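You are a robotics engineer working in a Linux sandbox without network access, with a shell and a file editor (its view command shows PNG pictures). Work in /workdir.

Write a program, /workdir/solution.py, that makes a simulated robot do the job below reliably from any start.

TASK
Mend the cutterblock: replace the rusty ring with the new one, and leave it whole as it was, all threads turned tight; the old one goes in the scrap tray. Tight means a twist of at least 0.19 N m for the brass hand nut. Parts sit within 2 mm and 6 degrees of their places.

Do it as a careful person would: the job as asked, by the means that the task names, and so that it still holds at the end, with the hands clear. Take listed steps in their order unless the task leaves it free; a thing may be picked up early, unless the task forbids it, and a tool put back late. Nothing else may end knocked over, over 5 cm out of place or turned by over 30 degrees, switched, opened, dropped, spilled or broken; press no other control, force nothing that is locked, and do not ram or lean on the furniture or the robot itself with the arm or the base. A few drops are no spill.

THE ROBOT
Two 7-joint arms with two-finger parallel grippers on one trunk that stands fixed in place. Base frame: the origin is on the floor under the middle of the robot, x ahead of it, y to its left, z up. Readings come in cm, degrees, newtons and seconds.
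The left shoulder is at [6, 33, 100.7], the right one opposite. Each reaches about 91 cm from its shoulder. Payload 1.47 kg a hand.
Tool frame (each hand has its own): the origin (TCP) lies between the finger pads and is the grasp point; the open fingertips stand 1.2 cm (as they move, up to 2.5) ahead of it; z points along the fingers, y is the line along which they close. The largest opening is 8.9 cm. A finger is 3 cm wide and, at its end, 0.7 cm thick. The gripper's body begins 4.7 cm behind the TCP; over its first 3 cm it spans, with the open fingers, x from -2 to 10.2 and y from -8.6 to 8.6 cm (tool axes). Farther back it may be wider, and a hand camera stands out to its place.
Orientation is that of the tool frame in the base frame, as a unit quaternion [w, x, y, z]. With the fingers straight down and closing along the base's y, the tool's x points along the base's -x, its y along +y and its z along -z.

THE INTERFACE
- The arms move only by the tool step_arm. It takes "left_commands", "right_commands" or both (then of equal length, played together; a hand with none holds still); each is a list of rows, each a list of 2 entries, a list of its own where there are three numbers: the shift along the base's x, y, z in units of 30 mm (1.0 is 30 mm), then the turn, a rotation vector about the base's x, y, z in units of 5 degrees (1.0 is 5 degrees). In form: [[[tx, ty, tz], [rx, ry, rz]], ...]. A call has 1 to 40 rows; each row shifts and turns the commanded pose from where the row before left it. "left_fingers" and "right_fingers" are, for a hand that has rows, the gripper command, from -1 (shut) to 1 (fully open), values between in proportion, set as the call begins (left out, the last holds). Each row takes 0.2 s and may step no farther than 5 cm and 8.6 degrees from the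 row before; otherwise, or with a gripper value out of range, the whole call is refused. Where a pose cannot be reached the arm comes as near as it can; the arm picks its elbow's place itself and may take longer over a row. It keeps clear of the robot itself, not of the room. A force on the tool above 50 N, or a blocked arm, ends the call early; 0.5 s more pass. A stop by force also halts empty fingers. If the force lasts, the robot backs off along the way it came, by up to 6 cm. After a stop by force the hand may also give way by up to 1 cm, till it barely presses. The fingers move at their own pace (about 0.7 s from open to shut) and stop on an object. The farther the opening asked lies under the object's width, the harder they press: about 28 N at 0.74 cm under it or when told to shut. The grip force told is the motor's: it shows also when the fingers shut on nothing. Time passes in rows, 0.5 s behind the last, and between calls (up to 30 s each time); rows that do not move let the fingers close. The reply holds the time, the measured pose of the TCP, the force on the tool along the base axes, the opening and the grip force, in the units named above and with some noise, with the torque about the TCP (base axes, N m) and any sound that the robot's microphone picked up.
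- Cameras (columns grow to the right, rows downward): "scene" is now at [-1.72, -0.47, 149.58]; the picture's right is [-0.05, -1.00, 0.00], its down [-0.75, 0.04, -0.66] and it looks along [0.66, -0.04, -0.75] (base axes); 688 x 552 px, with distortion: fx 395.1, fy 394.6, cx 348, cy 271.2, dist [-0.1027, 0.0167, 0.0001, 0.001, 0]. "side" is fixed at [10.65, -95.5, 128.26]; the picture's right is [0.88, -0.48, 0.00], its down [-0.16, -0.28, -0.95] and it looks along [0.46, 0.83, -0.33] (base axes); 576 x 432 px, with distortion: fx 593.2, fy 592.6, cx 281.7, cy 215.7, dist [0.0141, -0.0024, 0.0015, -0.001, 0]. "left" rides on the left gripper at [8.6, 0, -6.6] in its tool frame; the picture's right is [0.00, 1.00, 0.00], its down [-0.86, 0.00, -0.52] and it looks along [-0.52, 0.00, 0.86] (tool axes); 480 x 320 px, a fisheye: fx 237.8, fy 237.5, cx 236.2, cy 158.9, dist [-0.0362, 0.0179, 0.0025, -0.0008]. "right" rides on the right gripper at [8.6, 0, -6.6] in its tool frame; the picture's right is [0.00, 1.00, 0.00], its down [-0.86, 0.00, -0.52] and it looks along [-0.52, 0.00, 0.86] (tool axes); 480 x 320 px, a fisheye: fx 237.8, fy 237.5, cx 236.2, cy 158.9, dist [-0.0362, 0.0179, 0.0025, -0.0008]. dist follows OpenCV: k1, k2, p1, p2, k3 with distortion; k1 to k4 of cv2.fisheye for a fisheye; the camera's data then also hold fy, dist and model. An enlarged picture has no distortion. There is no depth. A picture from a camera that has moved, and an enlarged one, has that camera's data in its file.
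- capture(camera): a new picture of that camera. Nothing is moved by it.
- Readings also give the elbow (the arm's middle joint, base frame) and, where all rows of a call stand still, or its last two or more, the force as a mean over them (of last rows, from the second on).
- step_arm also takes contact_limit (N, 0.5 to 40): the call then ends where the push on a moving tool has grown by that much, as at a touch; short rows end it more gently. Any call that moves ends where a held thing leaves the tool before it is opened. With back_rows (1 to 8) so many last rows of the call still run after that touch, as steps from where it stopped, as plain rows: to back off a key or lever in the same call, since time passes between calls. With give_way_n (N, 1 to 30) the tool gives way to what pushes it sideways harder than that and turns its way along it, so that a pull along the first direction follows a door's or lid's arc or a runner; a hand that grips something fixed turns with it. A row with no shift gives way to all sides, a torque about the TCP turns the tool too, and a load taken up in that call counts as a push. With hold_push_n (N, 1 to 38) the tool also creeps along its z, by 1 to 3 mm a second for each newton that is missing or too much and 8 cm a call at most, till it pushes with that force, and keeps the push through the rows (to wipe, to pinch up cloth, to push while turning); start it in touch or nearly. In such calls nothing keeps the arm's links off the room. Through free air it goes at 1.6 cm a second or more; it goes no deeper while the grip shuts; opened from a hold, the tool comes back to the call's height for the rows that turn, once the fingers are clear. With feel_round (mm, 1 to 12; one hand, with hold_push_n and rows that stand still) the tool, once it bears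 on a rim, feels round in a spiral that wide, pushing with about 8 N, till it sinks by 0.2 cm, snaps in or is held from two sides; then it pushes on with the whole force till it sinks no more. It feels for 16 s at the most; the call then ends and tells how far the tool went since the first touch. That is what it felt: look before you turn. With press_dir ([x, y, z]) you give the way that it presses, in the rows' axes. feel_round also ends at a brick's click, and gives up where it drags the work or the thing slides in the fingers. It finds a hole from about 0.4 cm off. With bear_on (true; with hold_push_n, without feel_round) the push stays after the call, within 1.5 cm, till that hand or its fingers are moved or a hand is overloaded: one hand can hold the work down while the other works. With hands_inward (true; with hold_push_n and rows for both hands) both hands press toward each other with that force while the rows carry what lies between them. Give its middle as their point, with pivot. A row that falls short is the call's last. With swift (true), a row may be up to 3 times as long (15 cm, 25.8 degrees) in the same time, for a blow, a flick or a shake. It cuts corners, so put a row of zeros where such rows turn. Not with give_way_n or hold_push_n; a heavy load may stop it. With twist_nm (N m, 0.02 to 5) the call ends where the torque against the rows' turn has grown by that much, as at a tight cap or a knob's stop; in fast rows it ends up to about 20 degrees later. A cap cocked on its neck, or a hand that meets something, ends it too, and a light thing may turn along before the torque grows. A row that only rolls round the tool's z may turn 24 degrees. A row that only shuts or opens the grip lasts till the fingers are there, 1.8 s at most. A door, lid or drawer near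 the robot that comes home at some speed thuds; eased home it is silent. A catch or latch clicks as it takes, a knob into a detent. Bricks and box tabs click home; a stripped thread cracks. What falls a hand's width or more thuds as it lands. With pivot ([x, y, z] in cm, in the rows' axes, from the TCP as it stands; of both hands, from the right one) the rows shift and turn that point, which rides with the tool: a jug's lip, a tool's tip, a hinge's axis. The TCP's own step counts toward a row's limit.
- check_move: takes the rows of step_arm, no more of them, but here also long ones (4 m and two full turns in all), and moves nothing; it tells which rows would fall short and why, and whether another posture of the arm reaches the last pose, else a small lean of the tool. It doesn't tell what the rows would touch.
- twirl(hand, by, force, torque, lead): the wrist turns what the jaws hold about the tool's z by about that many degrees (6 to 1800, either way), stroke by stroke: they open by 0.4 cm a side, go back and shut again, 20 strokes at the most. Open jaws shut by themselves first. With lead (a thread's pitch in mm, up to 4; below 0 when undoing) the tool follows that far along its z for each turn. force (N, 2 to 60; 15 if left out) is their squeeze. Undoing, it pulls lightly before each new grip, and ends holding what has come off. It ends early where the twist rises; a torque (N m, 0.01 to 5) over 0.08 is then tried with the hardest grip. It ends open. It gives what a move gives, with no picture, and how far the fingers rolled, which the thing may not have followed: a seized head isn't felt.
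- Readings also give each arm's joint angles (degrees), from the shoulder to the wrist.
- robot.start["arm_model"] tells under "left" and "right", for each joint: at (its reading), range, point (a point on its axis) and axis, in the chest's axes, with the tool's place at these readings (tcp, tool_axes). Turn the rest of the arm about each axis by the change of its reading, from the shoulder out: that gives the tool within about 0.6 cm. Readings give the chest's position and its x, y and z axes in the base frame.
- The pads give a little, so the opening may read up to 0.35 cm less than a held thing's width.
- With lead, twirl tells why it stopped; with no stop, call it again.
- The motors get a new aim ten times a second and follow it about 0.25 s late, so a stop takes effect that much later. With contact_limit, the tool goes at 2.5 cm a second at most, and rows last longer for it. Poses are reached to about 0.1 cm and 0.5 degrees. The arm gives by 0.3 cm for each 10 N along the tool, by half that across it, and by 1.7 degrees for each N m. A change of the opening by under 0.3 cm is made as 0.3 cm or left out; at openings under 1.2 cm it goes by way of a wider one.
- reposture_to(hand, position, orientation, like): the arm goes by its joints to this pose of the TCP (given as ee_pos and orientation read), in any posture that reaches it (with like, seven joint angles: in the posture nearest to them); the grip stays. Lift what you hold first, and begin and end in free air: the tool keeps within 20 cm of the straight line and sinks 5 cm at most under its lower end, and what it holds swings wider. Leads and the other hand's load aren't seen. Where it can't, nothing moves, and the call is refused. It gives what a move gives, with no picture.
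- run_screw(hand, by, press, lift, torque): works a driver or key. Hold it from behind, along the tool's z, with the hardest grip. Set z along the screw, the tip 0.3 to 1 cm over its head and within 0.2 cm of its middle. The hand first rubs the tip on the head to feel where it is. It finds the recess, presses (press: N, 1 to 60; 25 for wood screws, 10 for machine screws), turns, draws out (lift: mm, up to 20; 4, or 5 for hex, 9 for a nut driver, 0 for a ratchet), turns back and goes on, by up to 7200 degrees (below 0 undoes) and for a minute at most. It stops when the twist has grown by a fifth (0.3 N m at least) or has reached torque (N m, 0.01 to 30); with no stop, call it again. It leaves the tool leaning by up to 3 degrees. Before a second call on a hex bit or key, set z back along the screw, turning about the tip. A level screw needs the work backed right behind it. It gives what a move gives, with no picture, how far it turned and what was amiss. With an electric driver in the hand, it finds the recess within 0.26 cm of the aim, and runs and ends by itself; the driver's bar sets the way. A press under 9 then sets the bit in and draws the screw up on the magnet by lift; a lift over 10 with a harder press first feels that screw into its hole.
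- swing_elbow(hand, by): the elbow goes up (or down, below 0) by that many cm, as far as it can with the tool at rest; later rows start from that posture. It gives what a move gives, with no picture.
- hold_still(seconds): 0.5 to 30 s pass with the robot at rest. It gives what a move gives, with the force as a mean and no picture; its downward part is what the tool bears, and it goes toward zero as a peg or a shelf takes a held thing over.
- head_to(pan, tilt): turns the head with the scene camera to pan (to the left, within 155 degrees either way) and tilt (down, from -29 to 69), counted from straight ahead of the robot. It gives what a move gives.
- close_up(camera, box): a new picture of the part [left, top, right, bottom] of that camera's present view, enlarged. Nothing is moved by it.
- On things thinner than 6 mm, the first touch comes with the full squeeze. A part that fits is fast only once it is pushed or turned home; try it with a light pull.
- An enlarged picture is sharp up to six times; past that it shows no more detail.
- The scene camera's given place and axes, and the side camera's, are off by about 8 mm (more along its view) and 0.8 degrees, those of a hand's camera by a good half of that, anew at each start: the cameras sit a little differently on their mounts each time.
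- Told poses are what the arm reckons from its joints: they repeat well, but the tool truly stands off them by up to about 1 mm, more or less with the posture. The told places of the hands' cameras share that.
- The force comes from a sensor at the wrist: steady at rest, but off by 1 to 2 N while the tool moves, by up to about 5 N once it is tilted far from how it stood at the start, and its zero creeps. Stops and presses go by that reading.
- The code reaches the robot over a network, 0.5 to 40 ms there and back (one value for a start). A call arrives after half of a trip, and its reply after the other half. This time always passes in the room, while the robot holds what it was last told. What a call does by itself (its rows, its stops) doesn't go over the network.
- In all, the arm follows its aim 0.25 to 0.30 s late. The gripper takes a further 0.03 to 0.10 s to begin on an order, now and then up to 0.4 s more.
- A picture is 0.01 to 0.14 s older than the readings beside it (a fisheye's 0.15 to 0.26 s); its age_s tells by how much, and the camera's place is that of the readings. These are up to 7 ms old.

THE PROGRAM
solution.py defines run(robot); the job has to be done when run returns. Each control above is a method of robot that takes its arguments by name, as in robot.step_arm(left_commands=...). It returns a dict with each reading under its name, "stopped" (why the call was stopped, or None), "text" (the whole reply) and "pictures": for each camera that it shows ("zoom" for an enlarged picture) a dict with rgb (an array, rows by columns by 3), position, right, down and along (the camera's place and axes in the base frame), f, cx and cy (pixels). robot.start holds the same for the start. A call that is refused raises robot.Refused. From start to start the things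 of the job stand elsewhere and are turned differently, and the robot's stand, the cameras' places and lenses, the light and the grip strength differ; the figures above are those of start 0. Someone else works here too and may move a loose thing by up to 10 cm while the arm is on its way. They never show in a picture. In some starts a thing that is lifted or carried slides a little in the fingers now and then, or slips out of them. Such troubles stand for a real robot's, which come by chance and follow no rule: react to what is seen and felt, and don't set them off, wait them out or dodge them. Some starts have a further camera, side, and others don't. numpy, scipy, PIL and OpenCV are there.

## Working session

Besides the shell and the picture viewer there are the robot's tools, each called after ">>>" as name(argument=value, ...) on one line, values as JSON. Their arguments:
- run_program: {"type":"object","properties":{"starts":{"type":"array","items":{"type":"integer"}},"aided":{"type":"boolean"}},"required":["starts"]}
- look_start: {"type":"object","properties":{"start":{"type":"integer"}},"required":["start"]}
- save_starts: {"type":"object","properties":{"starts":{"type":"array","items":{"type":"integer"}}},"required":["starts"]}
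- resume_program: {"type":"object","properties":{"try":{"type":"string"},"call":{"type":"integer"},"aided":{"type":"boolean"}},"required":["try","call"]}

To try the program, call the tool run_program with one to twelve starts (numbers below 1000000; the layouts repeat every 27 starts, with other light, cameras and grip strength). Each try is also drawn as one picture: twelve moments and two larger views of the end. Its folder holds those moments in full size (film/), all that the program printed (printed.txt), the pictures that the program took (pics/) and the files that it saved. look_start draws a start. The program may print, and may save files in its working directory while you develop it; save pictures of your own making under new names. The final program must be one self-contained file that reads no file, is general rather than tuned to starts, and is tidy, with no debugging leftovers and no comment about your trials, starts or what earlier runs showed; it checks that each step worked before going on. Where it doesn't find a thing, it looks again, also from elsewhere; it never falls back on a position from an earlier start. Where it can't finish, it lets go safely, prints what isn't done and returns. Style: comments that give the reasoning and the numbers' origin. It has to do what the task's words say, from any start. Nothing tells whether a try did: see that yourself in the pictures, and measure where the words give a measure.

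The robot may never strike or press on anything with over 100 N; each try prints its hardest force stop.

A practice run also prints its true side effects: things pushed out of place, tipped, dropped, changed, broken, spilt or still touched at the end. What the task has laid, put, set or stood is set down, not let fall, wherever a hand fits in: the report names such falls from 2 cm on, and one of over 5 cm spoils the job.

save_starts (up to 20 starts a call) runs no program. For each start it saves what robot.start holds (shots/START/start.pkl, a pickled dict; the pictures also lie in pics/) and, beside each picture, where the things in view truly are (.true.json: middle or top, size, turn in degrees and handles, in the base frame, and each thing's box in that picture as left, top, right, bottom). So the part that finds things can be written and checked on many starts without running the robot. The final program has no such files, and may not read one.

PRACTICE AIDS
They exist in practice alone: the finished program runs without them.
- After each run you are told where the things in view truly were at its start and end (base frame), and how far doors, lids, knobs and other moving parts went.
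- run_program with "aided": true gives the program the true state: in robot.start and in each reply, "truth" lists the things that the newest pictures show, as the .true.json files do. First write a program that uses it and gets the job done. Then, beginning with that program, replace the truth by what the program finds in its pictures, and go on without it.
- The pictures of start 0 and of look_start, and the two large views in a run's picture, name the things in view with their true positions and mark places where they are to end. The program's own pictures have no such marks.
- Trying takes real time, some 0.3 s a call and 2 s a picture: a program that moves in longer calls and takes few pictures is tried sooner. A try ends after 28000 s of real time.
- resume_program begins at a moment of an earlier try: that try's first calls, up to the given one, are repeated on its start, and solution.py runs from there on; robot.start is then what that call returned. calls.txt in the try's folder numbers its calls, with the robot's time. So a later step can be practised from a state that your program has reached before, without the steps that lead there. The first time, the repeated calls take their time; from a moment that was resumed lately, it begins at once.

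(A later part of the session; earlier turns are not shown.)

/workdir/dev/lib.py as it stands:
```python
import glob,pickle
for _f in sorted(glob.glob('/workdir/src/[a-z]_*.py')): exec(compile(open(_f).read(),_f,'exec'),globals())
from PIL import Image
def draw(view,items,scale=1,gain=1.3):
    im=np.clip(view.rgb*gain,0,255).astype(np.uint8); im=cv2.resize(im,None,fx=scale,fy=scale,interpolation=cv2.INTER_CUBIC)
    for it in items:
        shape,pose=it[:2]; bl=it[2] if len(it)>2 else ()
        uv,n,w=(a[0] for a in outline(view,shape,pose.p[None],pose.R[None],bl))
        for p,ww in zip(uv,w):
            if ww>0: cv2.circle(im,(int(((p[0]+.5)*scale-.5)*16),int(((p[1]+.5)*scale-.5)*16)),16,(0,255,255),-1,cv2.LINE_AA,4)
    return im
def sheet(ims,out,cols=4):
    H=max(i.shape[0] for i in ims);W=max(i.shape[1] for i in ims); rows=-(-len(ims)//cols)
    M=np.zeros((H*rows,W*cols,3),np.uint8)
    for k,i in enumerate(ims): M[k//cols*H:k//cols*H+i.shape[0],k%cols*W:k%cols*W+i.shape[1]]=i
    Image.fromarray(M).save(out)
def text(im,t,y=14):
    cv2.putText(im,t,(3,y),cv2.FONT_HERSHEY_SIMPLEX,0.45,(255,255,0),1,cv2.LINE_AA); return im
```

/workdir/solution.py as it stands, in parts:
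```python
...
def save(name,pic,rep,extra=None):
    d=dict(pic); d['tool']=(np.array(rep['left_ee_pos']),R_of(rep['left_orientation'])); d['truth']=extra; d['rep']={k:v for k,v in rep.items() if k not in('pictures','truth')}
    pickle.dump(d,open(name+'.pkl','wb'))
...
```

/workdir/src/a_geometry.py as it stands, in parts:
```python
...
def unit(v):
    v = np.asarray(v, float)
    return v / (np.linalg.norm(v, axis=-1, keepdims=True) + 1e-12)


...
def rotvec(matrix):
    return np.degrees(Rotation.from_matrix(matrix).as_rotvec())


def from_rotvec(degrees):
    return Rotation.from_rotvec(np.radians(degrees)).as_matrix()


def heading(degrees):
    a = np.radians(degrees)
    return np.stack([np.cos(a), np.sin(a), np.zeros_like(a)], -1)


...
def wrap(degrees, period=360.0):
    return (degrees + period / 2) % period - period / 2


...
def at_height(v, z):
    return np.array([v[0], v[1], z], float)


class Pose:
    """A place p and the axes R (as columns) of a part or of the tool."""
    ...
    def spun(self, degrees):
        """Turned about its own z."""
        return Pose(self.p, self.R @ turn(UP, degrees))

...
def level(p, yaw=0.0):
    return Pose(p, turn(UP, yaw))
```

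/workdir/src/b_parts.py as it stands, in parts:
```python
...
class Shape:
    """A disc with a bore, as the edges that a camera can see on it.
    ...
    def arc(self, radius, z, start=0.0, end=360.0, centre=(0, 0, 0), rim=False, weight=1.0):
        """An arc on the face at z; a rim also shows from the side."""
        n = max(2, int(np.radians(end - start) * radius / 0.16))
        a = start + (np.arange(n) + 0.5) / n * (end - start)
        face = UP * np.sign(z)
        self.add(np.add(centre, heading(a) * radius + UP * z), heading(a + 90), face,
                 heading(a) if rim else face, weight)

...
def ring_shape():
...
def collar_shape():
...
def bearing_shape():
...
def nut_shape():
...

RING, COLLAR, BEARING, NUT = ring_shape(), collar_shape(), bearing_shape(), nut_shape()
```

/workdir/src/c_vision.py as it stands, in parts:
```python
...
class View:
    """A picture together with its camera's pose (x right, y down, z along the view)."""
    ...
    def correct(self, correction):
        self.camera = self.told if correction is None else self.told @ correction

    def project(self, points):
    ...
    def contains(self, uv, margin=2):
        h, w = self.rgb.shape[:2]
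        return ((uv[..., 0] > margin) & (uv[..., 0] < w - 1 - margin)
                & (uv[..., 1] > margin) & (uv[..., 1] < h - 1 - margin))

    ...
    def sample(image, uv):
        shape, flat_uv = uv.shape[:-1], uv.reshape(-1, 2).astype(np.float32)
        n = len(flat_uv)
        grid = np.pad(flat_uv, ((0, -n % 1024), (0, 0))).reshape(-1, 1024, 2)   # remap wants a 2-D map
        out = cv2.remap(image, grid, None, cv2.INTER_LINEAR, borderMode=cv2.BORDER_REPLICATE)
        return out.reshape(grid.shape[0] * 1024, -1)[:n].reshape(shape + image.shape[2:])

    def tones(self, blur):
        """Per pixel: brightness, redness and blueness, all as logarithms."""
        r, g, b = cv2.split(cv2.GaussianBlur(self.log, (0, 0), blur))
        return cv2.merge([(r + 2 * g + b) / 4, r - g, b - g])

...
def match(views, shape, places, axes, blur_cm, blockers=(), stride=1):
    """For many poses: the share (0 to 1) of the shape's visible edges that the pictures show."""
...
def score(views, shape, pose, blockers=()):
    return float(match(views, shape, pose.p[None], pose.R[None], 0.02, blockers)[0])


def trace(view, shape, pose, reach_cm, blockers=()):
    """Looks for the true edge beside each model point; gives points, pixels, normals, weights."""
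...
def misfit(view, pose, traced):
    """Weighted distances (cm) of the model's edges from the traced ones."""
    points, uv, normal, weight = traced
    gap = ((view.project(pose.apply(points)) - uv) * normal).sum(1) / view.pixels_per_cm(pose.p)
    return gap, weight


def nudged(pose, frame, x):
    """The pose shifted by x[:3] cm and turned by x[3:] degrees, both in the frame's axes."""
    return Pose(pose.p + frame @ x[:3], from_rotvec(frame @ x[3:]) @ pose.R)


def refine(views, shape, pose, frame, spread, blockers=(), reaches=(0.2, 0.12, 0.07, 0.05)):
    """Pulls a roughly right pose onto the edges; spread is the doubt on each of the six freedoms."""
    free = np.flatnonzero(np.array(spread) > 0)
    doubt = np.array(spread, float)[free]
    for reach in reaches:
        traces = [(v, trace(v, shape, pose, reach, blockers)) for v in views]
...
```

```bash
cd /workdir && for s in 3 16 12 25 9; do echo == $s; grep -E '^(n0|n1|n3|touch|still|wide)' runs/013_start$s/printed.txt | sed -e 's/ q \[[^]]*\]//' -e 's/ T \[[^]]*\]//' | cut -c1-230; done; grep real runs/013_start9/printed.txt; grep -o "^{'stopped'.\{0,330\}" runs/013_start*/printed.txt | cut -c1-330 | head -4; python3 - <<'E'
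import pickle,glob
exec(open('/workdir/dev/lib.py').read())
ims=[]
for s in (3,10,16,12,21,25):
    for n in ('scene_zoom','n0','n1','n2','wide_full'):
        im=pickle.load(open(f'runs/013_start{s}/{n}.pkl','rb'))['rgb']; k=300/im.shape[0]; ims.append(cv2.resize(im,(int(im.shape[1]*k),300),interpolation=cv2.INTER_AREA))
Image.fromarray(np.vstack([np.hstack(ims[i:i+5]) for i in range(0,30,5)])).save('pics/m.png')
E
```

```text
== 3
n0 t 7.6 pos [66.5, 27.04, 103.97] cmd [ 66.5  27.  104. ] F [0.2, -0.1, 0.0] w 8.89 g 0.1 J [30.2, 32.8, -38.8, 66.4, 20.0, 87.3, -135.0] stop None
n1 t 11.0 pos [74.51, 27.0, 93.03] cmd [74.5 27.  93. ] F [0.1, -0.2, 0.1] w 8.89 g 0.0 J [18.6, 55.3, -33.4, 45.2, 27.1, 85.3, -134.6] stop None
n3 t 17.3 pos [74.55, 27.04, 92.93] cmd [74.5 27.  93. ] F [0.1, -0.2, 0.1] w 8.89 g 0.0 J [26.3, 62.7, -60.3, 43.9, 50.3, 91.4, 108.9] stop None
touch t 23.8 pos [74.51, 27.04, 91.44] cmd [74.51 27.04 91.44] F [0.0, 0.1, 0.6] w 0.0 g 22.3 J [25.1, 59.2, -49.5, 48.0, 40.9, 85.8, -14.4] stop stopped in row 10 (left hand): the force on the tool changed by as much as was asked
still t 24.8 pos [74.53, 27.05, 91.44] cmd [74.51 27.04 91.44] F [0.1, -0.2, 0.4] w 0.0 g 22.6 J [25.1, 59.2, -49.5, 48.0, 40.9, 85.8, -14.4] stop None
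wide t 28.1 pos [62.54, 18.97, 103.97] cmd [ 62.5  19.  104. ] F [0.1, 0.0, 0.1] w 8.89 g 0.1 J [55.2, 33.6, -61.2, 75.7, 29.2, 87.0, -8.1] stop None
== 16
n0 t 6.5 pos [61.5, 6.96, 104.06] cmd [ 61.5   7.  104. ] F [0.0, 0.2, -0.2] w 8.88 g 0.1 J [56.8, 39.1, -54.8, 63.8, 31.1, 90.8, -120.3] stop None
n1 t 9.1 pos [69.52, 7.01, 93.02] cmd [69.5  7.  93. ] F [0.1, 0.1, -0.3] w 8.88 g 0.2 J [41.2, 57.7, -47.3, 46.7, 38.6, 87.0, -121.1] stop None
n3 t 15.2 pos [69.53, 6.95, 92.98] cmd [69.5  7.  93. ] F [0.2, 0.1, -0.1] w 8.88 g 0.0 J [45.9, 65.6, -69.8, 44.7, 58.9, 94.1, 124.4] stop None
touch t 21.7 pos [69.47, 6.99, 91.44] cmd [69.47  6.99 91.44] F [-0.2, 0.1, 0.5] w 0.0 g 22.9 J [45.7, 62.8, -61.0, 48.2, 51.2, 89.1, 0.0] stop stopped in row 10 (left hand): the force on the tool changed by as much as was asked; 
still t 22.7 pos [69.49, 6.99, 91.44] cmd [69.47  6.99 91.44] F [-0.1, 0.1, 0.2] w 0.0 g 22.5 J [45.7, 62.8, -61.0, 48.2, 51.2, 89.1, 0.0] stop None
wide t 26.0 pos [57.55, -0.99, 103.98] cmd [ 57.5  -1.  104. ] F [0.2, 0.0, -0.1] w 8.88 g 0.1 J [68.8, 46.8, -69.4, 61.1, 43.4, 95.9, 8.2] stop None
== 12
n0 t 7.0 pos [61.48, 26.97, 103.96] cmd [ 61.5  27.  104. ] F [-0.1, 0.0, -0.1] w 8.88 g 0.2 J [-34.4, 23.0, 51.8, 84.2, -18.0, 81.6, 137.9] stop None
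n1 t 9.9 pos [69.47, 26.93, 93.0] cmd [69.5 27.  93. ] F [0.0, -0.2, 0.1] w 8.88 g 0.1 J [-22.7, 43.1, 44.4, 72.4, -29.4, 75.8, 140.8] stop None
n3 t 15.7 pos [69.49, 27.01, 92.97] cmd [69.5 27.  93. ] F [-0.1, -0.1, 0.0] w 8.88 g 0.1 J [-34.6, 60.6, 77.1, 70.1, -58.1, 89.1, -98.2] stop None
touch t 22.0 pos [69.46, 26.99, 91.48] cmd [69.46 26.99 91.48] F [-0.3, -0.2, 0.7] w 0.0 g 21.8 J [-31.2, 52.4, 62.3, 72.6, -45.3, 80.3, 22.7] stop stopped in row 9 (left hand): the force on the tool changed by as much as was aske
still t 23.1 pos [69.46, 26.99, 91.48] cmd [69.46 26.99 91.48] F [-0.5, 0.1, 0.3] w 0.0 g 22.8 J [-31.2, 52.4, 62.3, 72.6, -45.3, 80.3, 22.7] stop None
wide t 27.1 pos [57.57, 19.02, 103.98] cmd [ 57.5  19.  104. ] F [-0.2, 0.0, -0.1] w 8.88 g 0.0 J [-44.9, 31.4, 79.6, 89.8, -31.0, 84.8, 31.0] stop None
== 25
n0 t 6.6 pos [66.48, 22.04, 103.95] cmd [ 66.5  22.  104. ] F [-0.1, -0.1, -0.2] w 8.88 g 0.0 J [158.1, -41.0, -122.5, 62.5, -33.5, 92.2, -103.5] stop None
n1 t 10.0 pos [74.57, 22.06, 93.07] cmd [74.5 22.  93. ] F [0.0, 0.0, 0.0] w 8.88 g 0.1 J [173.4, -62.7, -129.4, 37.0, -43.2, 91.7, -108.9] stop None
n3 t 16.8 pos [74.5, 21.99, 92.91] cmd [74.5 22.  93. ] F [-0.1, 0.0, -0.1] w 8.88 g 0.1 J [176.5, -58.0, -145.1, 40.7, -29.2, 87.0, 138.4] stop None
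touch t 23.1 pos [74.46, 21.95, 91.42] cmd [74.46 21.95 91.42] F [0.0, 0.1, 0.7] w 0.0 g 19.9 J [169.9, -62.5, -126.1, 43.3, -45.9, 88.6, 18.4] stop stopped in row 10 (left hand): the force on the tool changed by as much as was as
still t 24.1 pos [74.47, 21.95, 91.42] cmd [74.46 21.95 91.42] F [0.2, 0.2, 0.5] w 0.0 g 19.5 J [169.9, -62.5, -126.1, 43.3, -45.9, 88.6, 18.4] stop None
wide t 28.1 pos [62.54, 14.05, 104.01] cmd [ 62.5  14.  104. ] F [0.3, -0.2, -0.1] w 8.88 g 0.1 J [158.3, -40.7, -112.7, 69.7, -37.0, 91.7, 33.0] stop None
== 9
n0 t 8.2 pos [61.52, 6.98, 104.07] cmd [ 61.5   7.  104. ] F [0.1, -0.1, 0.0] w 8.9 g 0.1 J [44.6, 32.6, -31.2, 64.1, 16.2, 87.5, -113.3] stop None
n1 t 11.5 pos [69.55, 6.95, 93.08] cmd [69.5  7.  93. ] F [0.1, -0.2, -0.1] w 8.9 g 0.0 J [34.1, 54.0, -28.1, 45.9, 22.5, 84.3, -115.9] stop None
n3 t 18.1 pos [69.57, 6.96, 92.93] cmd [69.5  7.  93. ] F [0.1, -0.1, 0.2] w 8.9 g 0.1 J [43.3, 60.9, -56.1, 45.4, 46.4, 89.6, 126.9] stop None
touch t 24.7 pos [69.58, 6.95, 91.44] cmd [69.58  6.95 91.44] F [0.0, 0.0, 0.6] w 0.0 g 22.3 J [41.0, 57.6, -44.5, 48.5, 36.5, 84.5, 4.0] stop stopped in row 9 (left hand): the force on the tool changed by as much as was asked; th
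still t 25.7 pos [69.59, 6.95, 91.44] cmd [69.58  6.95 91.44] F [0.1, 0.0, 0.1] w 0.0 g 23.2 J [41.0, 57.6, -44.5, 48.5, 36.5, 84.5, 4.0] stop None
wide t 29.7 pos [57.55, -0.91, 103.98] cmd [ 57.5  -1.  104. ] F [-0.1, -0.1, -0.1] w 8.9 g 0.0 J [61.5, 37.8, -48.5, 62.7, 27.4, 89.9, 14.8] stop None
real 9.464977741241455 [21.91, 21.2, 123.0]
real 13.043107748031616 [29.3, 20.21, 114.2]
real 17.123128652572632 [28.81, 18.7, 113.41]
real 22.217330932617188 [28.69, 17.7, 112.38]
real 34.8505654335022 [19.3, 16.7, 121.7]
runs/013_start10/printed.txt:{'stopped': None, 'text': 'left hand would fall short: row 2 (row 2: joint 1 at its end (1 is at the shoulder); short by 6.9 cm and 0.0 degrees; no clear posture reaches the last pose from here; it does with the tool turned by [-3.0, -30.0, 0.0] degrees about the base axes)', 'left hand would fall sh
runs/013_start12/printed.txt:{'stopped': None, 'text': 'left hand would fall short: row 2 (row 2: the arm is stretched; short by 5.0 cm and 0.0 degrees; no clear posture reaches the last pose from here; it does with the tool turned by [-3.0, -30.0, 0.0] degrees about the base axes)', 'left hand would fall short': 'row 2 (row 2: 
runs/013_start14/printed.txt:{'stopped': None, 'text': 'left hand would fall short: row 1, 2 (row 1: the arm is stretched; short by 2.3 cm and 0.0 degrees; no clear posture reaches the last pose from here)', 'left hand would fall short': 'row 1, 2 (row 1: the arm is stretched; short by 2.3 cm and 0.0 degrees; no clear posture re
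runs/013_start16/printed.txt:{'stopped': None, 'text': 'left hand would fall short: row 1, 2 (row 1: the arm is stretched; short by 3.8 cm and 0.0 degrees; no clear posture reaches the last pose from here)', 'left hand would fall short': 'row 1, 2 (row 1: the arm is stretched; short by 3.8 cm and 0.0 degrees; no clear posture re
```

View /workdir/pics/m.png

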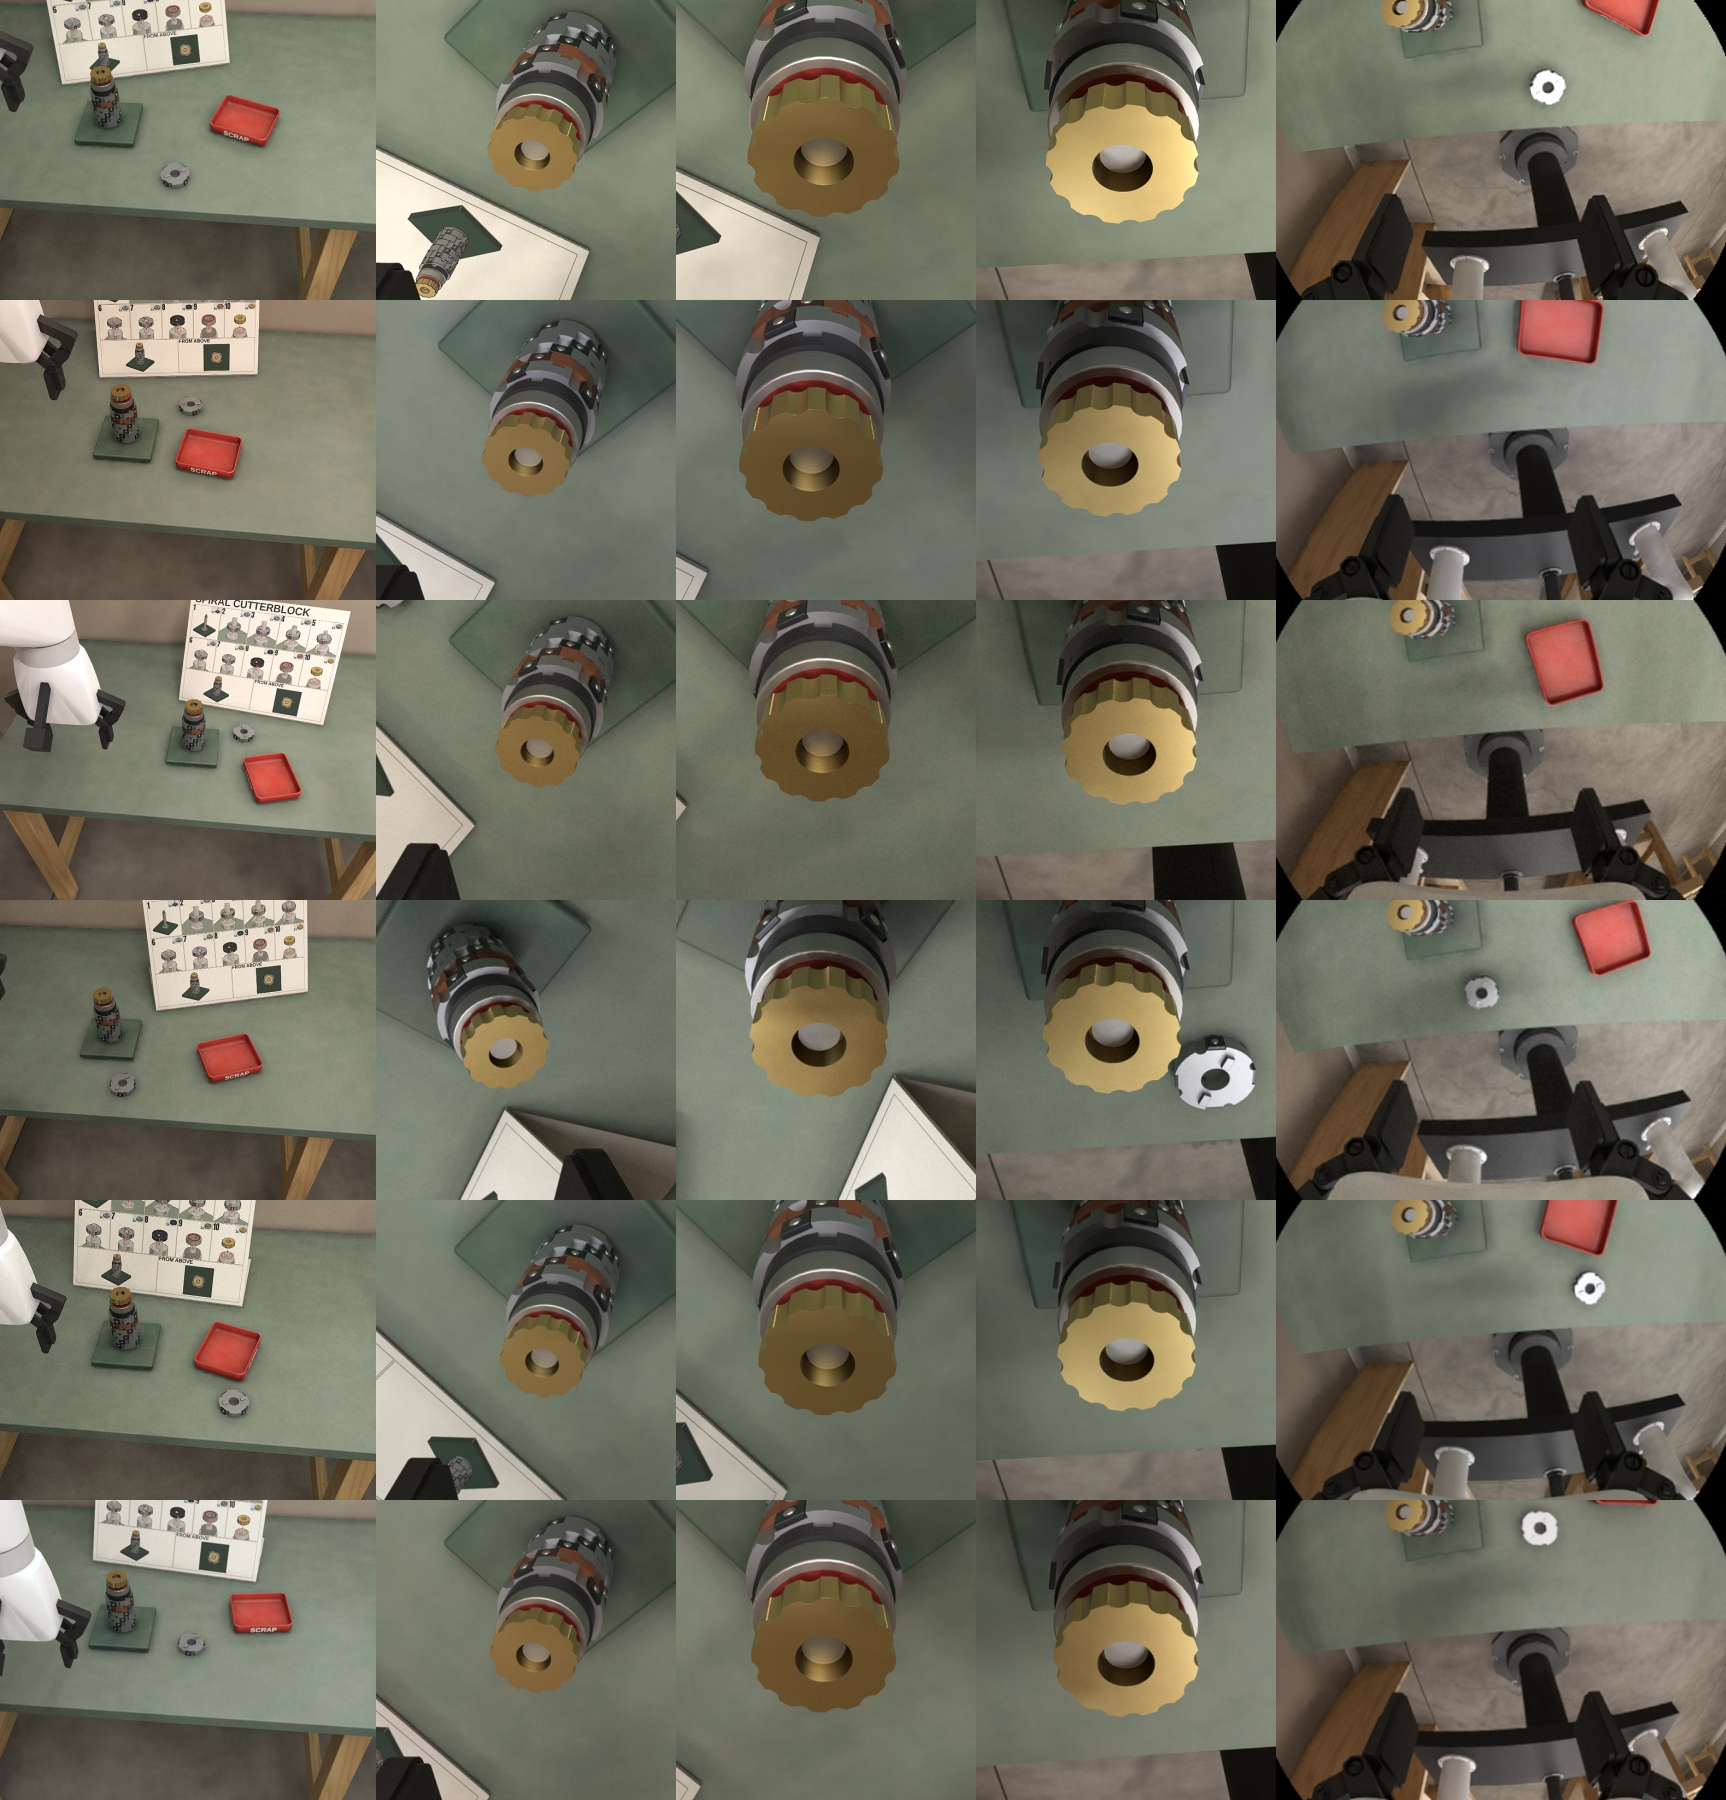

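```bash
cd /workdir && python3 - <<'E'
import pickle,glob
exec(open('/workdir/dev/lib.py').read())
ims=[]
for n,ax in (('g8.9',1),('g6.5',1),('g_side',0)):
    d=pickle.load(open(f'runs/013_start12/{n}.pkl','rb')); v=View(d); p,R=d['tool']
    k=20
    A,Z=np.meshgrid(np.arange(-14,14,1/k),np.arange(-32,5,1/k))
    P=p+A[...,None]*R[:,ax]+Z[...,None]*R[:,2]
    im=np.clip(View.sample(v.rgb,v.project(P))*1.5,0,255).astype(np.uint8).copy()
    for a in range(-14,14,2):
        for z in range(-32,5,2): cv2.circle(im,((a+14)*k,(z+32)*k),2 if a and z else 3,(0,255,255) if a and z else (255,0,0),-1)
    print(n,R.T@unit(v.camera.p-p))
    ims.append(im)
sheet(ims,'pics/m.png',3)
E
```

```text
g8.9 [ 0.1435852   0.86297457 -0.48441529]
g6.5 [ 0.14326124  0.86296611 -0.48452627]
g_side [-0.8633291   0.14949994 -0.4819882 ]
```

View /workdir/pics/m.png

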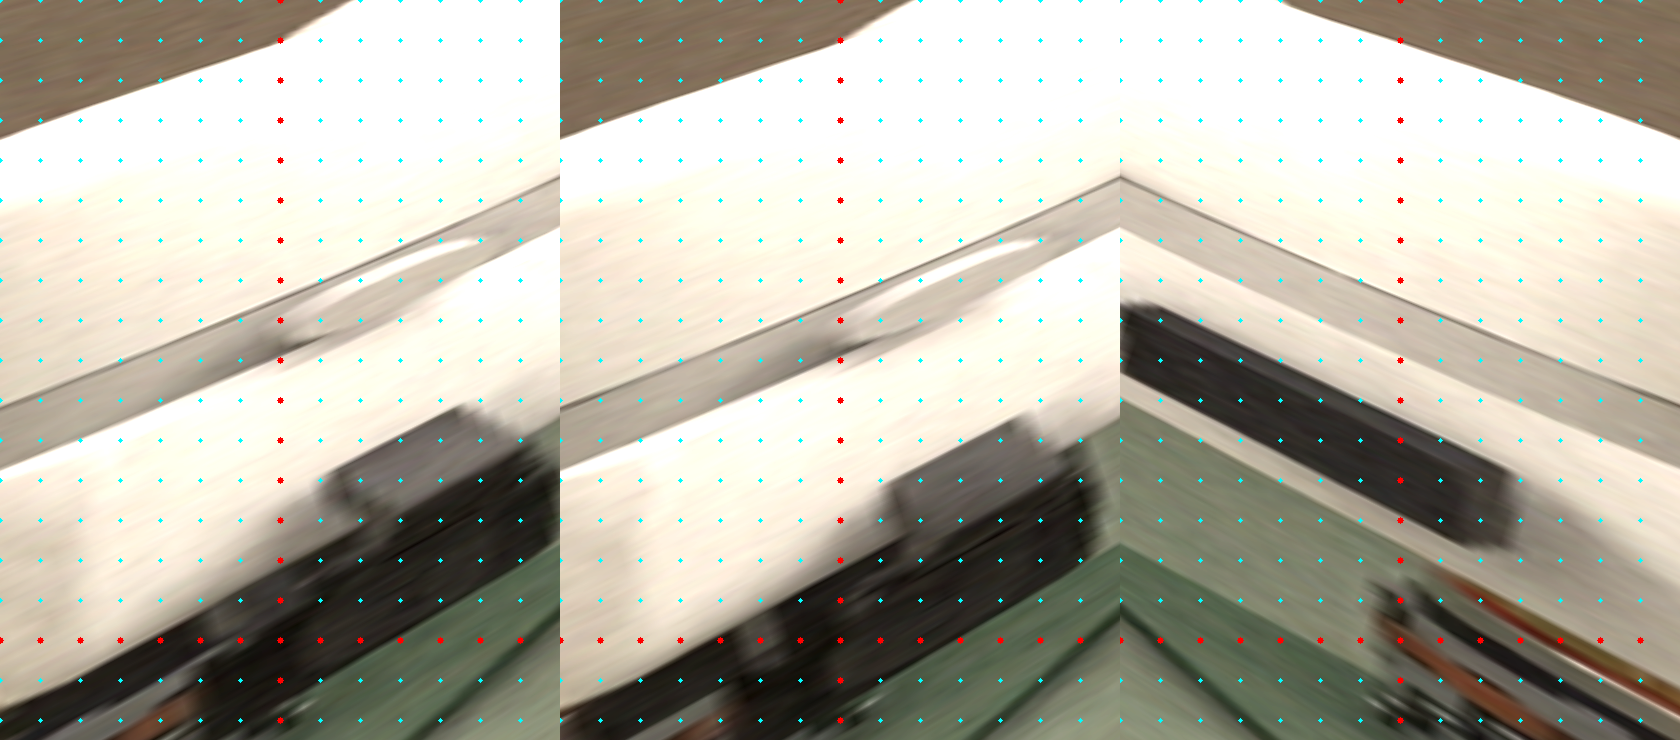

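```bash
cd /workdir && python3 - <<'E'
import pickle,glob
exec(open('/workdir/dev/lib.py').read())
ims=[]
for n,ax in (('g6.5',0),('g_side',1)):
    d=pickle.load(open(f'runs/013_start12/{n}.pkl','rb')); v=View(d); p,R=d['tool']
    k=20
    A,Z=np.meshgrid(np.arange(-14,14,1/k),np.arange(-28,5,1/k))
    P=p+A[...,None]*R[:,ax]+Z[...,None]*R[:,2]
    im=np.clip(255*(View.sample(v.rgb,v.project(P))/255)**0.6,0,255).astype(np.uint8).copy()
    for a in range(-14,14,2):
        for z in range(-28,5,2): cv2.circle(im,((a+14)*k,(z+28)*k),2 if a and z else 3,(0,255,255) if a and z else (255,0,0),-1)
    ims.append(im)
sheet(ims,'pics/m.png',2)
E
```

```text
(no output)
```

View /workdir/pics/m.png

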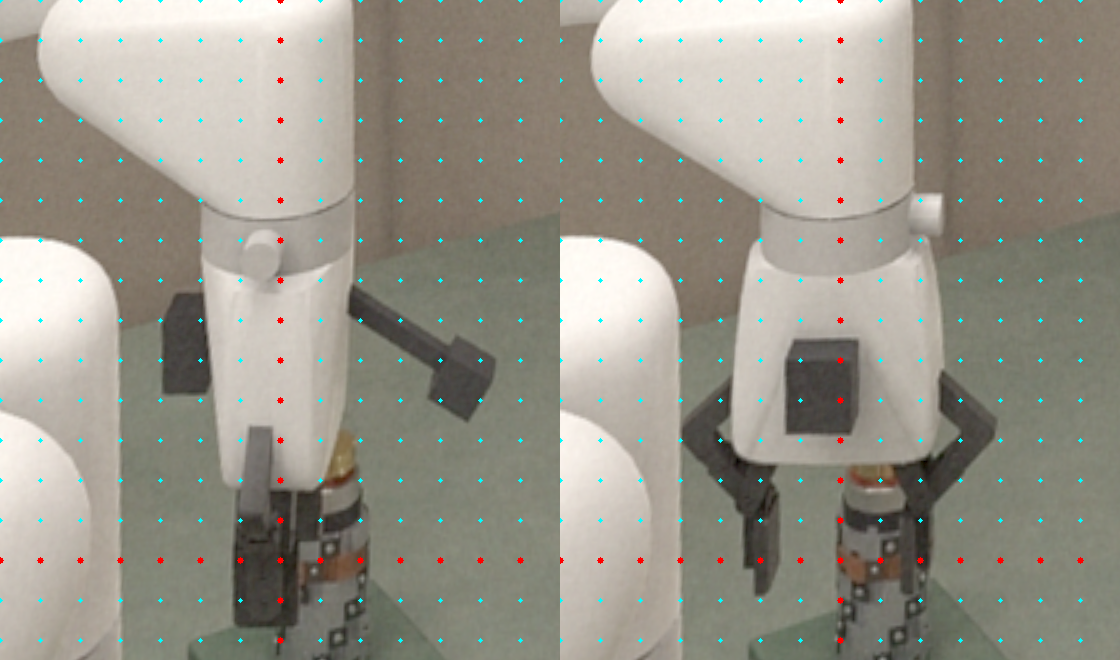

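```bash
cd /workdir && cat >> dev/lib.py <<'E'
def load(run,name):
    return pickle.load(open(f'/workdir/runs/{run}/{name}.pkl','rb'))
np.set_printoptions(precision=2,suppress=True,linewidth=200)
E
cat > /tmp/c.py <<'E'
exec(open('/workdir/dev/lib.py').read())
def tone(v,P): 
    uv=v.project(P); ok=v.contains(uv)
    return np.median(View.sample(v.tones(1.5),uv[ok]),0) if ok.any() else np.full(3,np.nan)
circ=lambda c,r,z: at_height(c,z)+heading(np.arange(0,360,10.))*r
for s in (3,10,16,12,21,25,9,22,2,14):
  T=load(f'013_start{s}','scene')['truth']
  nut=[t for t in T if 'nut' in t['name']][0]['centre']; new=[t for t in T if t['name']=='ring' and t['centre'][2]<75.5][0]['centre']
  tr=[t for t in T if 'tray' in t['name']][0]; tr=tr.get('top',tr.get('centre'))
  for n in ('scene_zoom','wide_full','n0_full'):
    v=View(load(f'013_start{s}',n))
    g=np.mgrid[52:85:1.,-10:45:1.,74:75].reshape(3,-1).T; b=tone(v,g)
    print(s,n[:5],'bench',b,'nut',tone(v,circ(nut,1.4,89))-b,'ring',tone(v,circ(new,1.9,75.4))-b,'tray',tone(v,circ(tr,2,74.4))-b,'plate',tone(v,circ(nut,5.2,75.8))-b)
for n,c,r,z in (('t_new',(60.5,2.2),2,75.4),('t_collar',(67.1,35),1.8,75.2),('t_bearing',(57.1,30.1),1.7,75.4),('t_nut',(58,39.95),1.4,75.7),('a_rusty',(69.5,17),2,83.2),('a_top',(69.5,17),2,84.6)):
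    v=View(load('007_start0',n),Pose([0.05,-0.3,-0.9])); print(n,tone(v,circ(c,r,z)),tone(v,circ(c,5,74)))
E
python3 /tmp/c.py
```

```text
3 scene bench [ 4.88 -0.06 -0.15] nut [-0.2   0.23 -0.3 ] ring [0.07 0.06 0.1 ] tray [-0.19  0.89 -0.02] plate [-0.31 -0.06 -0.03]
3 wide_ bench [ 4.92 -0.04 -0.14] nut [ 0.07  0.2  -0.31] ring [0.66 0.04 0.14] tray [0.04 0.72 0.01] plate [-0.07 -0.04 -0.01]
3 n0_fu bench [ 4.97 -0.05 -0.15] nut [-0.08  0.24 -0.32] ring [nan nan nan] tray [0.03 0.78 0.01] plate [-0.27 -0.05 -0.02]
10 scene bench [ 4.84  0.01 -0.16] nut [-0.49  0.32 -0.3 ] ring [-0.32  0.02  0.07] tray [-0.17  0.86 -0.02] plate [-0.29 -0.08 -0.03]
10 wide_ bench [ 4.86 -0.05 -0.09] nut [ 0.1   0.2  -0.31] ring [nan nan nan] tray [0.09 0.66 0.04] plate [-0.08 -0.03 -0.  ]
10 n0_fu bench [ 4.74 -0.05 -0.09] nut [-0.11  0.24 -0.32] ring [0.16 0.07 0.1 ] tray [0.08 0.72 0.04] plate [-0.31 -0.05 -0.02]
16 scene bench [ 4.9  -0.02 -0.13] nut [-0.35  0.26 -0.36] ring [0.07 0.07 0.1 ] tray [-0.11  0.88 -0.02] plate [-0.26 -0.06 -0.03]
16 wide_ bench [ 4.74 -0.03 -0.14] nut [ 0.2   0.2  -0.27] ring [nan nan nan] tray [0.16 0.66 0.05] plate [-0.03 -0.03 -0.  ]
16 n0_fu bench [ 4.77 -0.03 -0.14] nut [-0.03  0.23 -0.29] ring [0.36 0.07 0.11] tray [0.17 0.7  0.04] plate [-0.18 -0.04 -0.02]
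12 scene bench [ 4.79 -0.03 -0.14] nut [-0.36  0.25 -0.31] ring [-0.14  0.07  0.1 ] tray [-0.16  0.88 -0.01] plate [-0.31 -0.07 -0.03]
12 wide_ bench [ 4.9  -0.05 -0.11] nut [ 0.13  0.2  -0.31] ring [0.24 0.06 0.11] tray [0.07 0.71 0.03] plate [-0.09 -0.03 -0.01]
12 n0_fu bench [ 4.77 -0.06 -0.11] nut [ 0.09  0.14 -0.17] ring [0.75 0.03 0.14] tray [-0.01  0.77  0.02] plate [-0.3  -0.04 -0.01]
21 scene bench [ 4.82 -0.05 -0.15] nut [-0.17  0.25 -0.32] ring [0.22 0.08 0.12] tray [-0.11  0.86 -0.01] plate [-0.3  -0.06 -0.03]
21 wide_ bench [ 4.8  -0.06 -0.12] nut [ 0.12  0.21 -0.29] ring [0.76 0.04 0.13] tray [0.07 0.71 0.03] plate [-0.1  -0.03 -0.  ]
21 n0_fu bench [ 4.87 -0.06 -0.12] nut [-0.07  0.25 -0.33] ring [nan nan nan] tray [-0.01  0.79  0.02] plate [-0.24 -0.04 -0.02]
25 scene bench [ 4.92 -0.07 -0.11] nut [-0.24  0.21 -0.24] ring [0.03 0.07 0.09] tray [-0.21  0.87 -0.02] plate [-0.34 -0.06 -0.04]
25 wide_ bench [ 4.76 -0.02 -0.12] nut [ 0.09  0.21 -0.32] ring [0.71 0.04 0.11] tray [nan nan nan] plate [-0.12 -0.04 -0.01]
25 n0_fu bench [ 4.83 -0.02 -0.12] nut [-0.05  0.25 -0.33] ring [0.59 0.06 0.13] tray [-0.05  0.81  0.  ] plate [-0.24 -0.04 -0.02]
9 scene bench [ 4.7  -0.04 -0.1 ] nut [-0.74  0.17 -0.11] ring [0.08 0.06 0.09] tray [-0.05  0.87 -0.01] plate [-0.23 -0.06 -0.03]
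9 wide_ bench [ 4.62 -0.06 -0.08] nut [ 0.17  0.22 -0.3 ] ring [0.9  0.06 0.09] tray [0.12 0.75 0.03] plate [-0.05 -0.03 -0.  ]
9 n0_fu bench [ 4.65 -0.06 -0.08] nut [-0.06  0.24 -0.31] ring [0.75 0.07 0.12] tray [0.03 0.78 0.03] plate [-0.22 -0.04 -0.02]
22 scene bench [ 4.88 -0.08 -0.06] nut [-0.42  0.23 -0.36] ring [-0.24  0.04  0.1 ] tray [-0.11  0.86 -0.01] plate [-0.28 -0.06 -0.04]
22 wide_ bench [ 4.78 -0.06 -0.05] nut [ 0.15  0.21 -0.31] ring [0.69 0.06 0.06] tray [0.08 0.69 0.03] plate [-0.09 -0.03 -0.01]
22 n0_fu bench [ 4.81 -0.06 -0.04] nut [ 0.07  0.2  -0.29] ring [0.33 0.07 0.11] tray [0.02 0.73 0.01] plate [-0.31 -0.04 -0.02]
2 scene bench [ 4.66 -0.11 -0.07] nut [-0.17  0.24 -0.32] ring [0.22 0.08 0.12] tray [-0.09  0.87 -0.01] plate [-0.29 -0.07 -0.03]
2 wide_ bench [ 4.63 -0.   -0.13] nut [ 0.02  0.21 -0.28] ring [0.61 0.06 0.13] tray [0.13 0.68 0.04] plate [-0.03 -0.03  0.  ]
2 n0_fu bench [ 4.73 -0.   -0.13] nut [-0.25  0.23 -0.32] ring [0.75 0.04 0.11] tray [nan nan nan] plate [-0.22 -0.04 -0.01]
14 scene bench [ 4.72 -0.08 -0.05] nut [-0.    0.2  -0.19] ring [0.13 0.07 0.09] tray [-0.12  0.85 -0.01] plate [-0.31 -0.06 -0.04]
14 wide_ bench [ 4.86 -0.04 -0.06] nut [ 0.18  0.21 -0.31] ring [0.68 0.04 0.06] tray [0.08 0.68 0.03] plate [-0.04 -0.04 -0.01]
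14 n0_fu bench [ 4.79 -0.05 -0.07] nut [-0.01  0.22 -0.25] ring [0.78 0.05 0.07] tray [0.11 0.76 0.03] plate [-0.17 -0.04 -0.02]
t_new [ 4.66  0.16 -0.15] [ 4.72  0.05 -0.23]
t_collar [ 3.73  0.17 -0.1 ] [ 4.45  0.07 -0.25]
t_bearing [ 4.18  1.22 -0.28] [ 4.52  0.06 -0.24]
t_nut [ 4.54  0.33 -0.61] [ 4.32  0.07 -0.24]
a_rusty [ 4.56  0.5  -0.38] [ 4.52  0.01 -0.26]
a_top [ 4.82  0.15 -0.13] [ 4.69  0.02 -0.24]
```

```bash
cd /workdir && cat > src/d_finding.py <<'E'

def lattice(*axes):
    return np.stack(np.meshgrid(*axes, indexing="ij"), -1).reshape(-1, len(axes))


def span(reach, step):
    n = int(round(reach / step))
    return np.arange(-n, n + 1) * step


def best_apart(places, merits, count, apart):
    """Indices of the best few places that lie well apart from each other."""
    merits, chosen = np.array(merits, float), []
    while len(chosen) < count and merits.max() > -np.inf:
        chosen.append(int(merits.argmax()))
        merits[np.linalg.norm(places - places[chosen[-1]], axis=1) < apart] = -np.inf
    return chosen


def best_spin(views, shape, pose, blockers):
    """Tries every turn about the part's own axis, in steps that move its rim by under 1.5 mm."""
    axes = np.array([pose.spun(a).R for a in np.arange(0, shape.period or 1, 3.0)])
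    merits = match(views, shape, np.tile(pose.p, (len(axes), 1)), axes, 0.05, blockers)
    return Pose(pose.p, axes[merits.argmax()])


def fit(views, shape, guess, reach, heights=(0,), axes=None, doubt=(1, 1, 1, 0, 0, 5), blockers=()):
    """The pose near the guess that fits the pictures best, and its score.

    Only the round edges count at first, so that the turn needn't be known.
    Other heights are tried along the line of sight: they change the size of
    the outline, not its place in the picture.
    """
    sight = guess.p - views[-1].camera.p
    step = max(0.14, reach / 14)
    sideways = lattice(span(reach, step), span(reach, step), [0])
    places = np.vstack([guess.p + sideways + sight * h / sight[2] for h in heights])
    axes = guess.R[None] if axes is None else axes
    places, axes = np.repeat(places, len(axes), 0), np.tile(axes, (len(places), 1, 1))
    merits = match(views[-1:], shape.rough, places, axes, 0.55 * step, blockers)
    found = []
    # Turning a part by a radian counts like shifting it by 2 cm.
    for i in best_apart(np.hstack([places, 2 * axes[:, :, 2]]), merits, 3, 0.6):
        pose = refine(views, shape.rough, Pose(places[i], axes[i]), tuple(doubt[:5]) + (0,), blockers, (2 * step, step))
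        pose = refine(views, shape, best_spin(views, shape, pose, blockers), doubt, blockers)
        found.append((pose, score(views, shape, pose, blockers)))
    return max(found, key=lambda f: f[1])


def calibrate(sightings, height=None):
    """The hand camera's true place on its mount, from the nut seen from several sides.

    Each sighting is a view and the nut's pose as it appears in it. The mount
    is right when all of them agree on one nut. No view of a tool that points
    down tells the camera's height from the nut's; a felt height settles that.
    """
    yaw = sightings[0][1].yaw
    middle = np.mean([pose.p for _, pose in sightings], 0)
    traces = [trace(view, NUT, pose.spun(wrap(yaw - pose.yaw) - wrap(yaw - pose.yaw, NUT.period)), 0.07)
              for view, pose in sightings]

    def unpack(x):
        return Pose(x[:3], from_rotvec(x[3:6])), level(middle + x[6:9], yaw + x[9])

    def residuals(x):
        mount, nut = unpack(x)
        out = [x[:3] / 0.6, x[3:6] / 0.5]       # how far the mount is said to be off: cm, degrees
        if height is not None:
            out.append([(nut.p[2] - height) / 0.01])
        for (view, _), traced in zip(sightings, traces):
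            view.correct(mount)
            gap, weight = misfit(view, nut, traced)
            out.append(gap * np.sqrt(weight) / 0.1)
        return np.concatenate(out)

    return unpack(least_squares(residuals, np.zeros(10), diff_step=None).x)
E
python3 - <<'E'
import re
s=open('/workdir/src/c_vision.py').read()
s=s.replace('''def nudged(pose, frame, x):
    """The pose shifted by x[:3] cm and turned by x[3:] degrees, both in the frame's axes."""
    return Pose(pose.p + frame @ x[:3], from_rotvec(frame @ x[3:]) @ pose.R)


def refine(views, shape, pose, frame, spread, blockers=(), reaches=(0.2, 0.12, 0.07, 0.05)):
    """Pulls a roughly right pose onto the edges; spread is the doubt on each of the six freedoms."""
    free = np.flatnonzero(np.array(spread) > 0)
    doubt = np.array(spread, float)[free]
''','''def nudged(pose, x):
    """The pose shifted by x[:3] cm and turned by x[3:] degrees, both in its own axes."""
    return pose @ Pose(x[:3], from_rotvec(x[3:]))


def refine(views, shape, pose, doubt, blockers=(), reaches=(0.2, 0.12, 0.07, 0.05)):
    """Pulls a roughly right pose onto the edges.

    doubt holds the uncertainty of each of the part's six freedoms (cm and
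    degrees, in its own axes); a 0 keeps that freedom fixed.
    """
    free = np.flatnonzero(np.array(doubt) > 0)
    doubt = np.array(doubt, float)[free]
''').replace('nudged(pose, frame, x)','nudged(pose, x)')
open('/workdir/src/c_vision.py','w').write(s)
s=open('/workdir/src/b_parts.py').read()
s=s.replace('''RING, COLLAR, BEARING, NUT = ring_shape(), collar_shape(), bearing_shape(), nut_shape()''','''RING, COLLAR, BEARING, NUT = ring_shape(), collar_shape(), bearing_shape(), nut_shape()
for _s, _c in ((RING, [(2.83, .7, True), (2.83, -.7, True), (1.0, .7, False), (1.0, -.7, False)]),
               (COLLAR, [(2.45, .6, True), (2.45, -.6, True), (1.0, .6, False), (1.0, -.6, False)]),
               (BEARING, [(2.3, .7, True), (2.3, -.7, True), (1.96, .7, False), (1.43, .7, False), (1.96, -.7, False), (1.43, -.7, False)]),
               (NUT, [(2.03, .6, True), (2.03, -.6, True), (.82, .6, False), (.82, -1.1, False)])):
    _s.rough = Shape(_s.name, _s.radius, _s.bore, _s.height, 0)
    for _r, _z, _rim in _c:
        _s.rough.arc(_r, _z, rim=_rim, weight=1 if _rim else 2)
    _s.rough.rows = _s.rough.rows[::3]
''')
open('/workdir/src/b_parts.py','w').write(s)
E
cat > dev/calib1.py <<'E'
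exec(open('/workdir/dev/lib.py').read())
import time
ims=[];M={}
rng=np.random.default_rng(0)
for s in (3,10,16,12,21,25,9,22,2,14):
    run=f'013_start{s}'
    T=load(run,'scene')['truth']; nut=np.array([t for t in T if 'nut' in t['name']][0]['centre']); nut[2]=88.4
    t0=time.process_time(); S=[]; sc=[]
    guess=level(nut+rng.normal(size=3)*[1.2,1.2,0.5])
    for n in ('n0','n1','n2','n3'):
        v=View(load(run,n))
        p,m=fit([v],NUT,guess,3.5 if n=='n0' else 2.0,heights=(-2,-1,0,1,2) if n=='n0' else (-.7,0,.7)); sc.append(m)
        S.append((v,p)); guess=p
    t1=time.process_time()
    mount,p=calibrate(S); z0=p.p[2]
    for v,_ in S: v.correct(None)
    mount,p=calibrate(S,88.4); M[s]=mount
    res=[refine([v],NUT,p,(1,1,1,0,0,5)) for v,_ in S]
    print(s,np.array(sc),'mount',mount.p,rotvec(mount.R),'err',p.p-nut,round(z0,2),round(wrap(p.yaw,30),1),'res',np.array([np.linalg.norm(r.p-p.p) for r in res]),'t %.1f %.1f'%(t1-t0,time.process_time()-t1))
    if s in (3,9,14): ims+= [draw(v,[(NUT,p)]) for v,_ in S]
pickle.dump({s:(m.p,m.R) for s,m in M.items()},open('/workdir/dev/mounts013.pkl','wb'))
sheet(ims,'/workdir/pics/m.png',4)
E
python3 dev/calib1.py
```

```text
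3 [0.9  0.91 0.97 0.97] mount [ 0.23 -0.03  0.96] [-0.33 -0.5  -0.17] err [-0.11 -0.02  0.  ] 89.28 0.0 res [0.17 0.02 0.04 0.04] t 1.3 0.1
10 [0.9  0.89 0.97 0.97] mount [ 0.35 -0.22  0.15] [-0.36  0.18 -0.11] err [0.08 0.06 0.  ] 88.71 0.0 res [0.17 0.03 0.03 0.02] t 1.2 0.1
16 [0.88 0.87 0.97 0.96] mount [ 0.08  0.03 -0.65] [-0.34 -0.17 -0.15] err [-0.01 -0.12 -0.  ] 87.79 -0.1 res [0.17 0.   0.03 0.01] t 1.2 0.1
12 [0.95 0.97 0.97 0.87] mount [ 0.25  0.47 -0.35] [ 0.03  0.42 -0.  ] err [ 0.11  0.06 -0.  ] 87.87 0.1 res [0.18 0.02 0.01 0.03] t 1.2 0.1
21 [0.89 0.89 0.98 0.97] mount [ 0.06 -0.04 -0.36] [ 0.12 -0.64  0.01] err [ 0.09  0.06 -0.  ] 88.27 0.1 res [0.17 0.02 0.04 0.02] t 1.2 0.1
25 [0.88 0.91 0.97 0.97] mount [0.12 0.04 0.27] [ 0.05 -0.13  0.12] err [-0.07 -0.07  0.  ] 88.6 0.3 res [0.17 0.05 0.01 0.01] t 1.3 0.1
9 [0.9  0.9  0.96 0.95] mount [ 0.07 -0.04  0.33] [-0.46 -0.54 -0.42] err [-0.01  0.09  0.  ] 88.56 -0.4 res [0.15 0.03 0.06 0.04] t 1.3 0.1
22 [0.95 0.97 0.97 0.9 ] mount [ 0.02  0.14 -0.5 ] [ 0.16  0.48 -0.26] err [ 0.02 -0.01 -0.  ] 87.69 0.1 res [0.23 0.03 0.04 0.04] t 1.2 0.1
2 [0.88 0.88 0.97 0.98] mount [ 0.28 -0.29  0.45] [0.46 0.03 0.36] err [0.12 0.02 0.  ] 89.09 0.2 res [0.16 0.03 0.02 0.02] t 1.2 0.2
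14 [0.88 0.88 0.96 0.97] mount [ 0.4   0.45 -0.72] [ 0.07 -0.06  0.16] err [ 0.02  0.01 -0.  ] 87.45 -0.3 res [0.16 0.04 0.03 0.04] t 1.4 0.2
```

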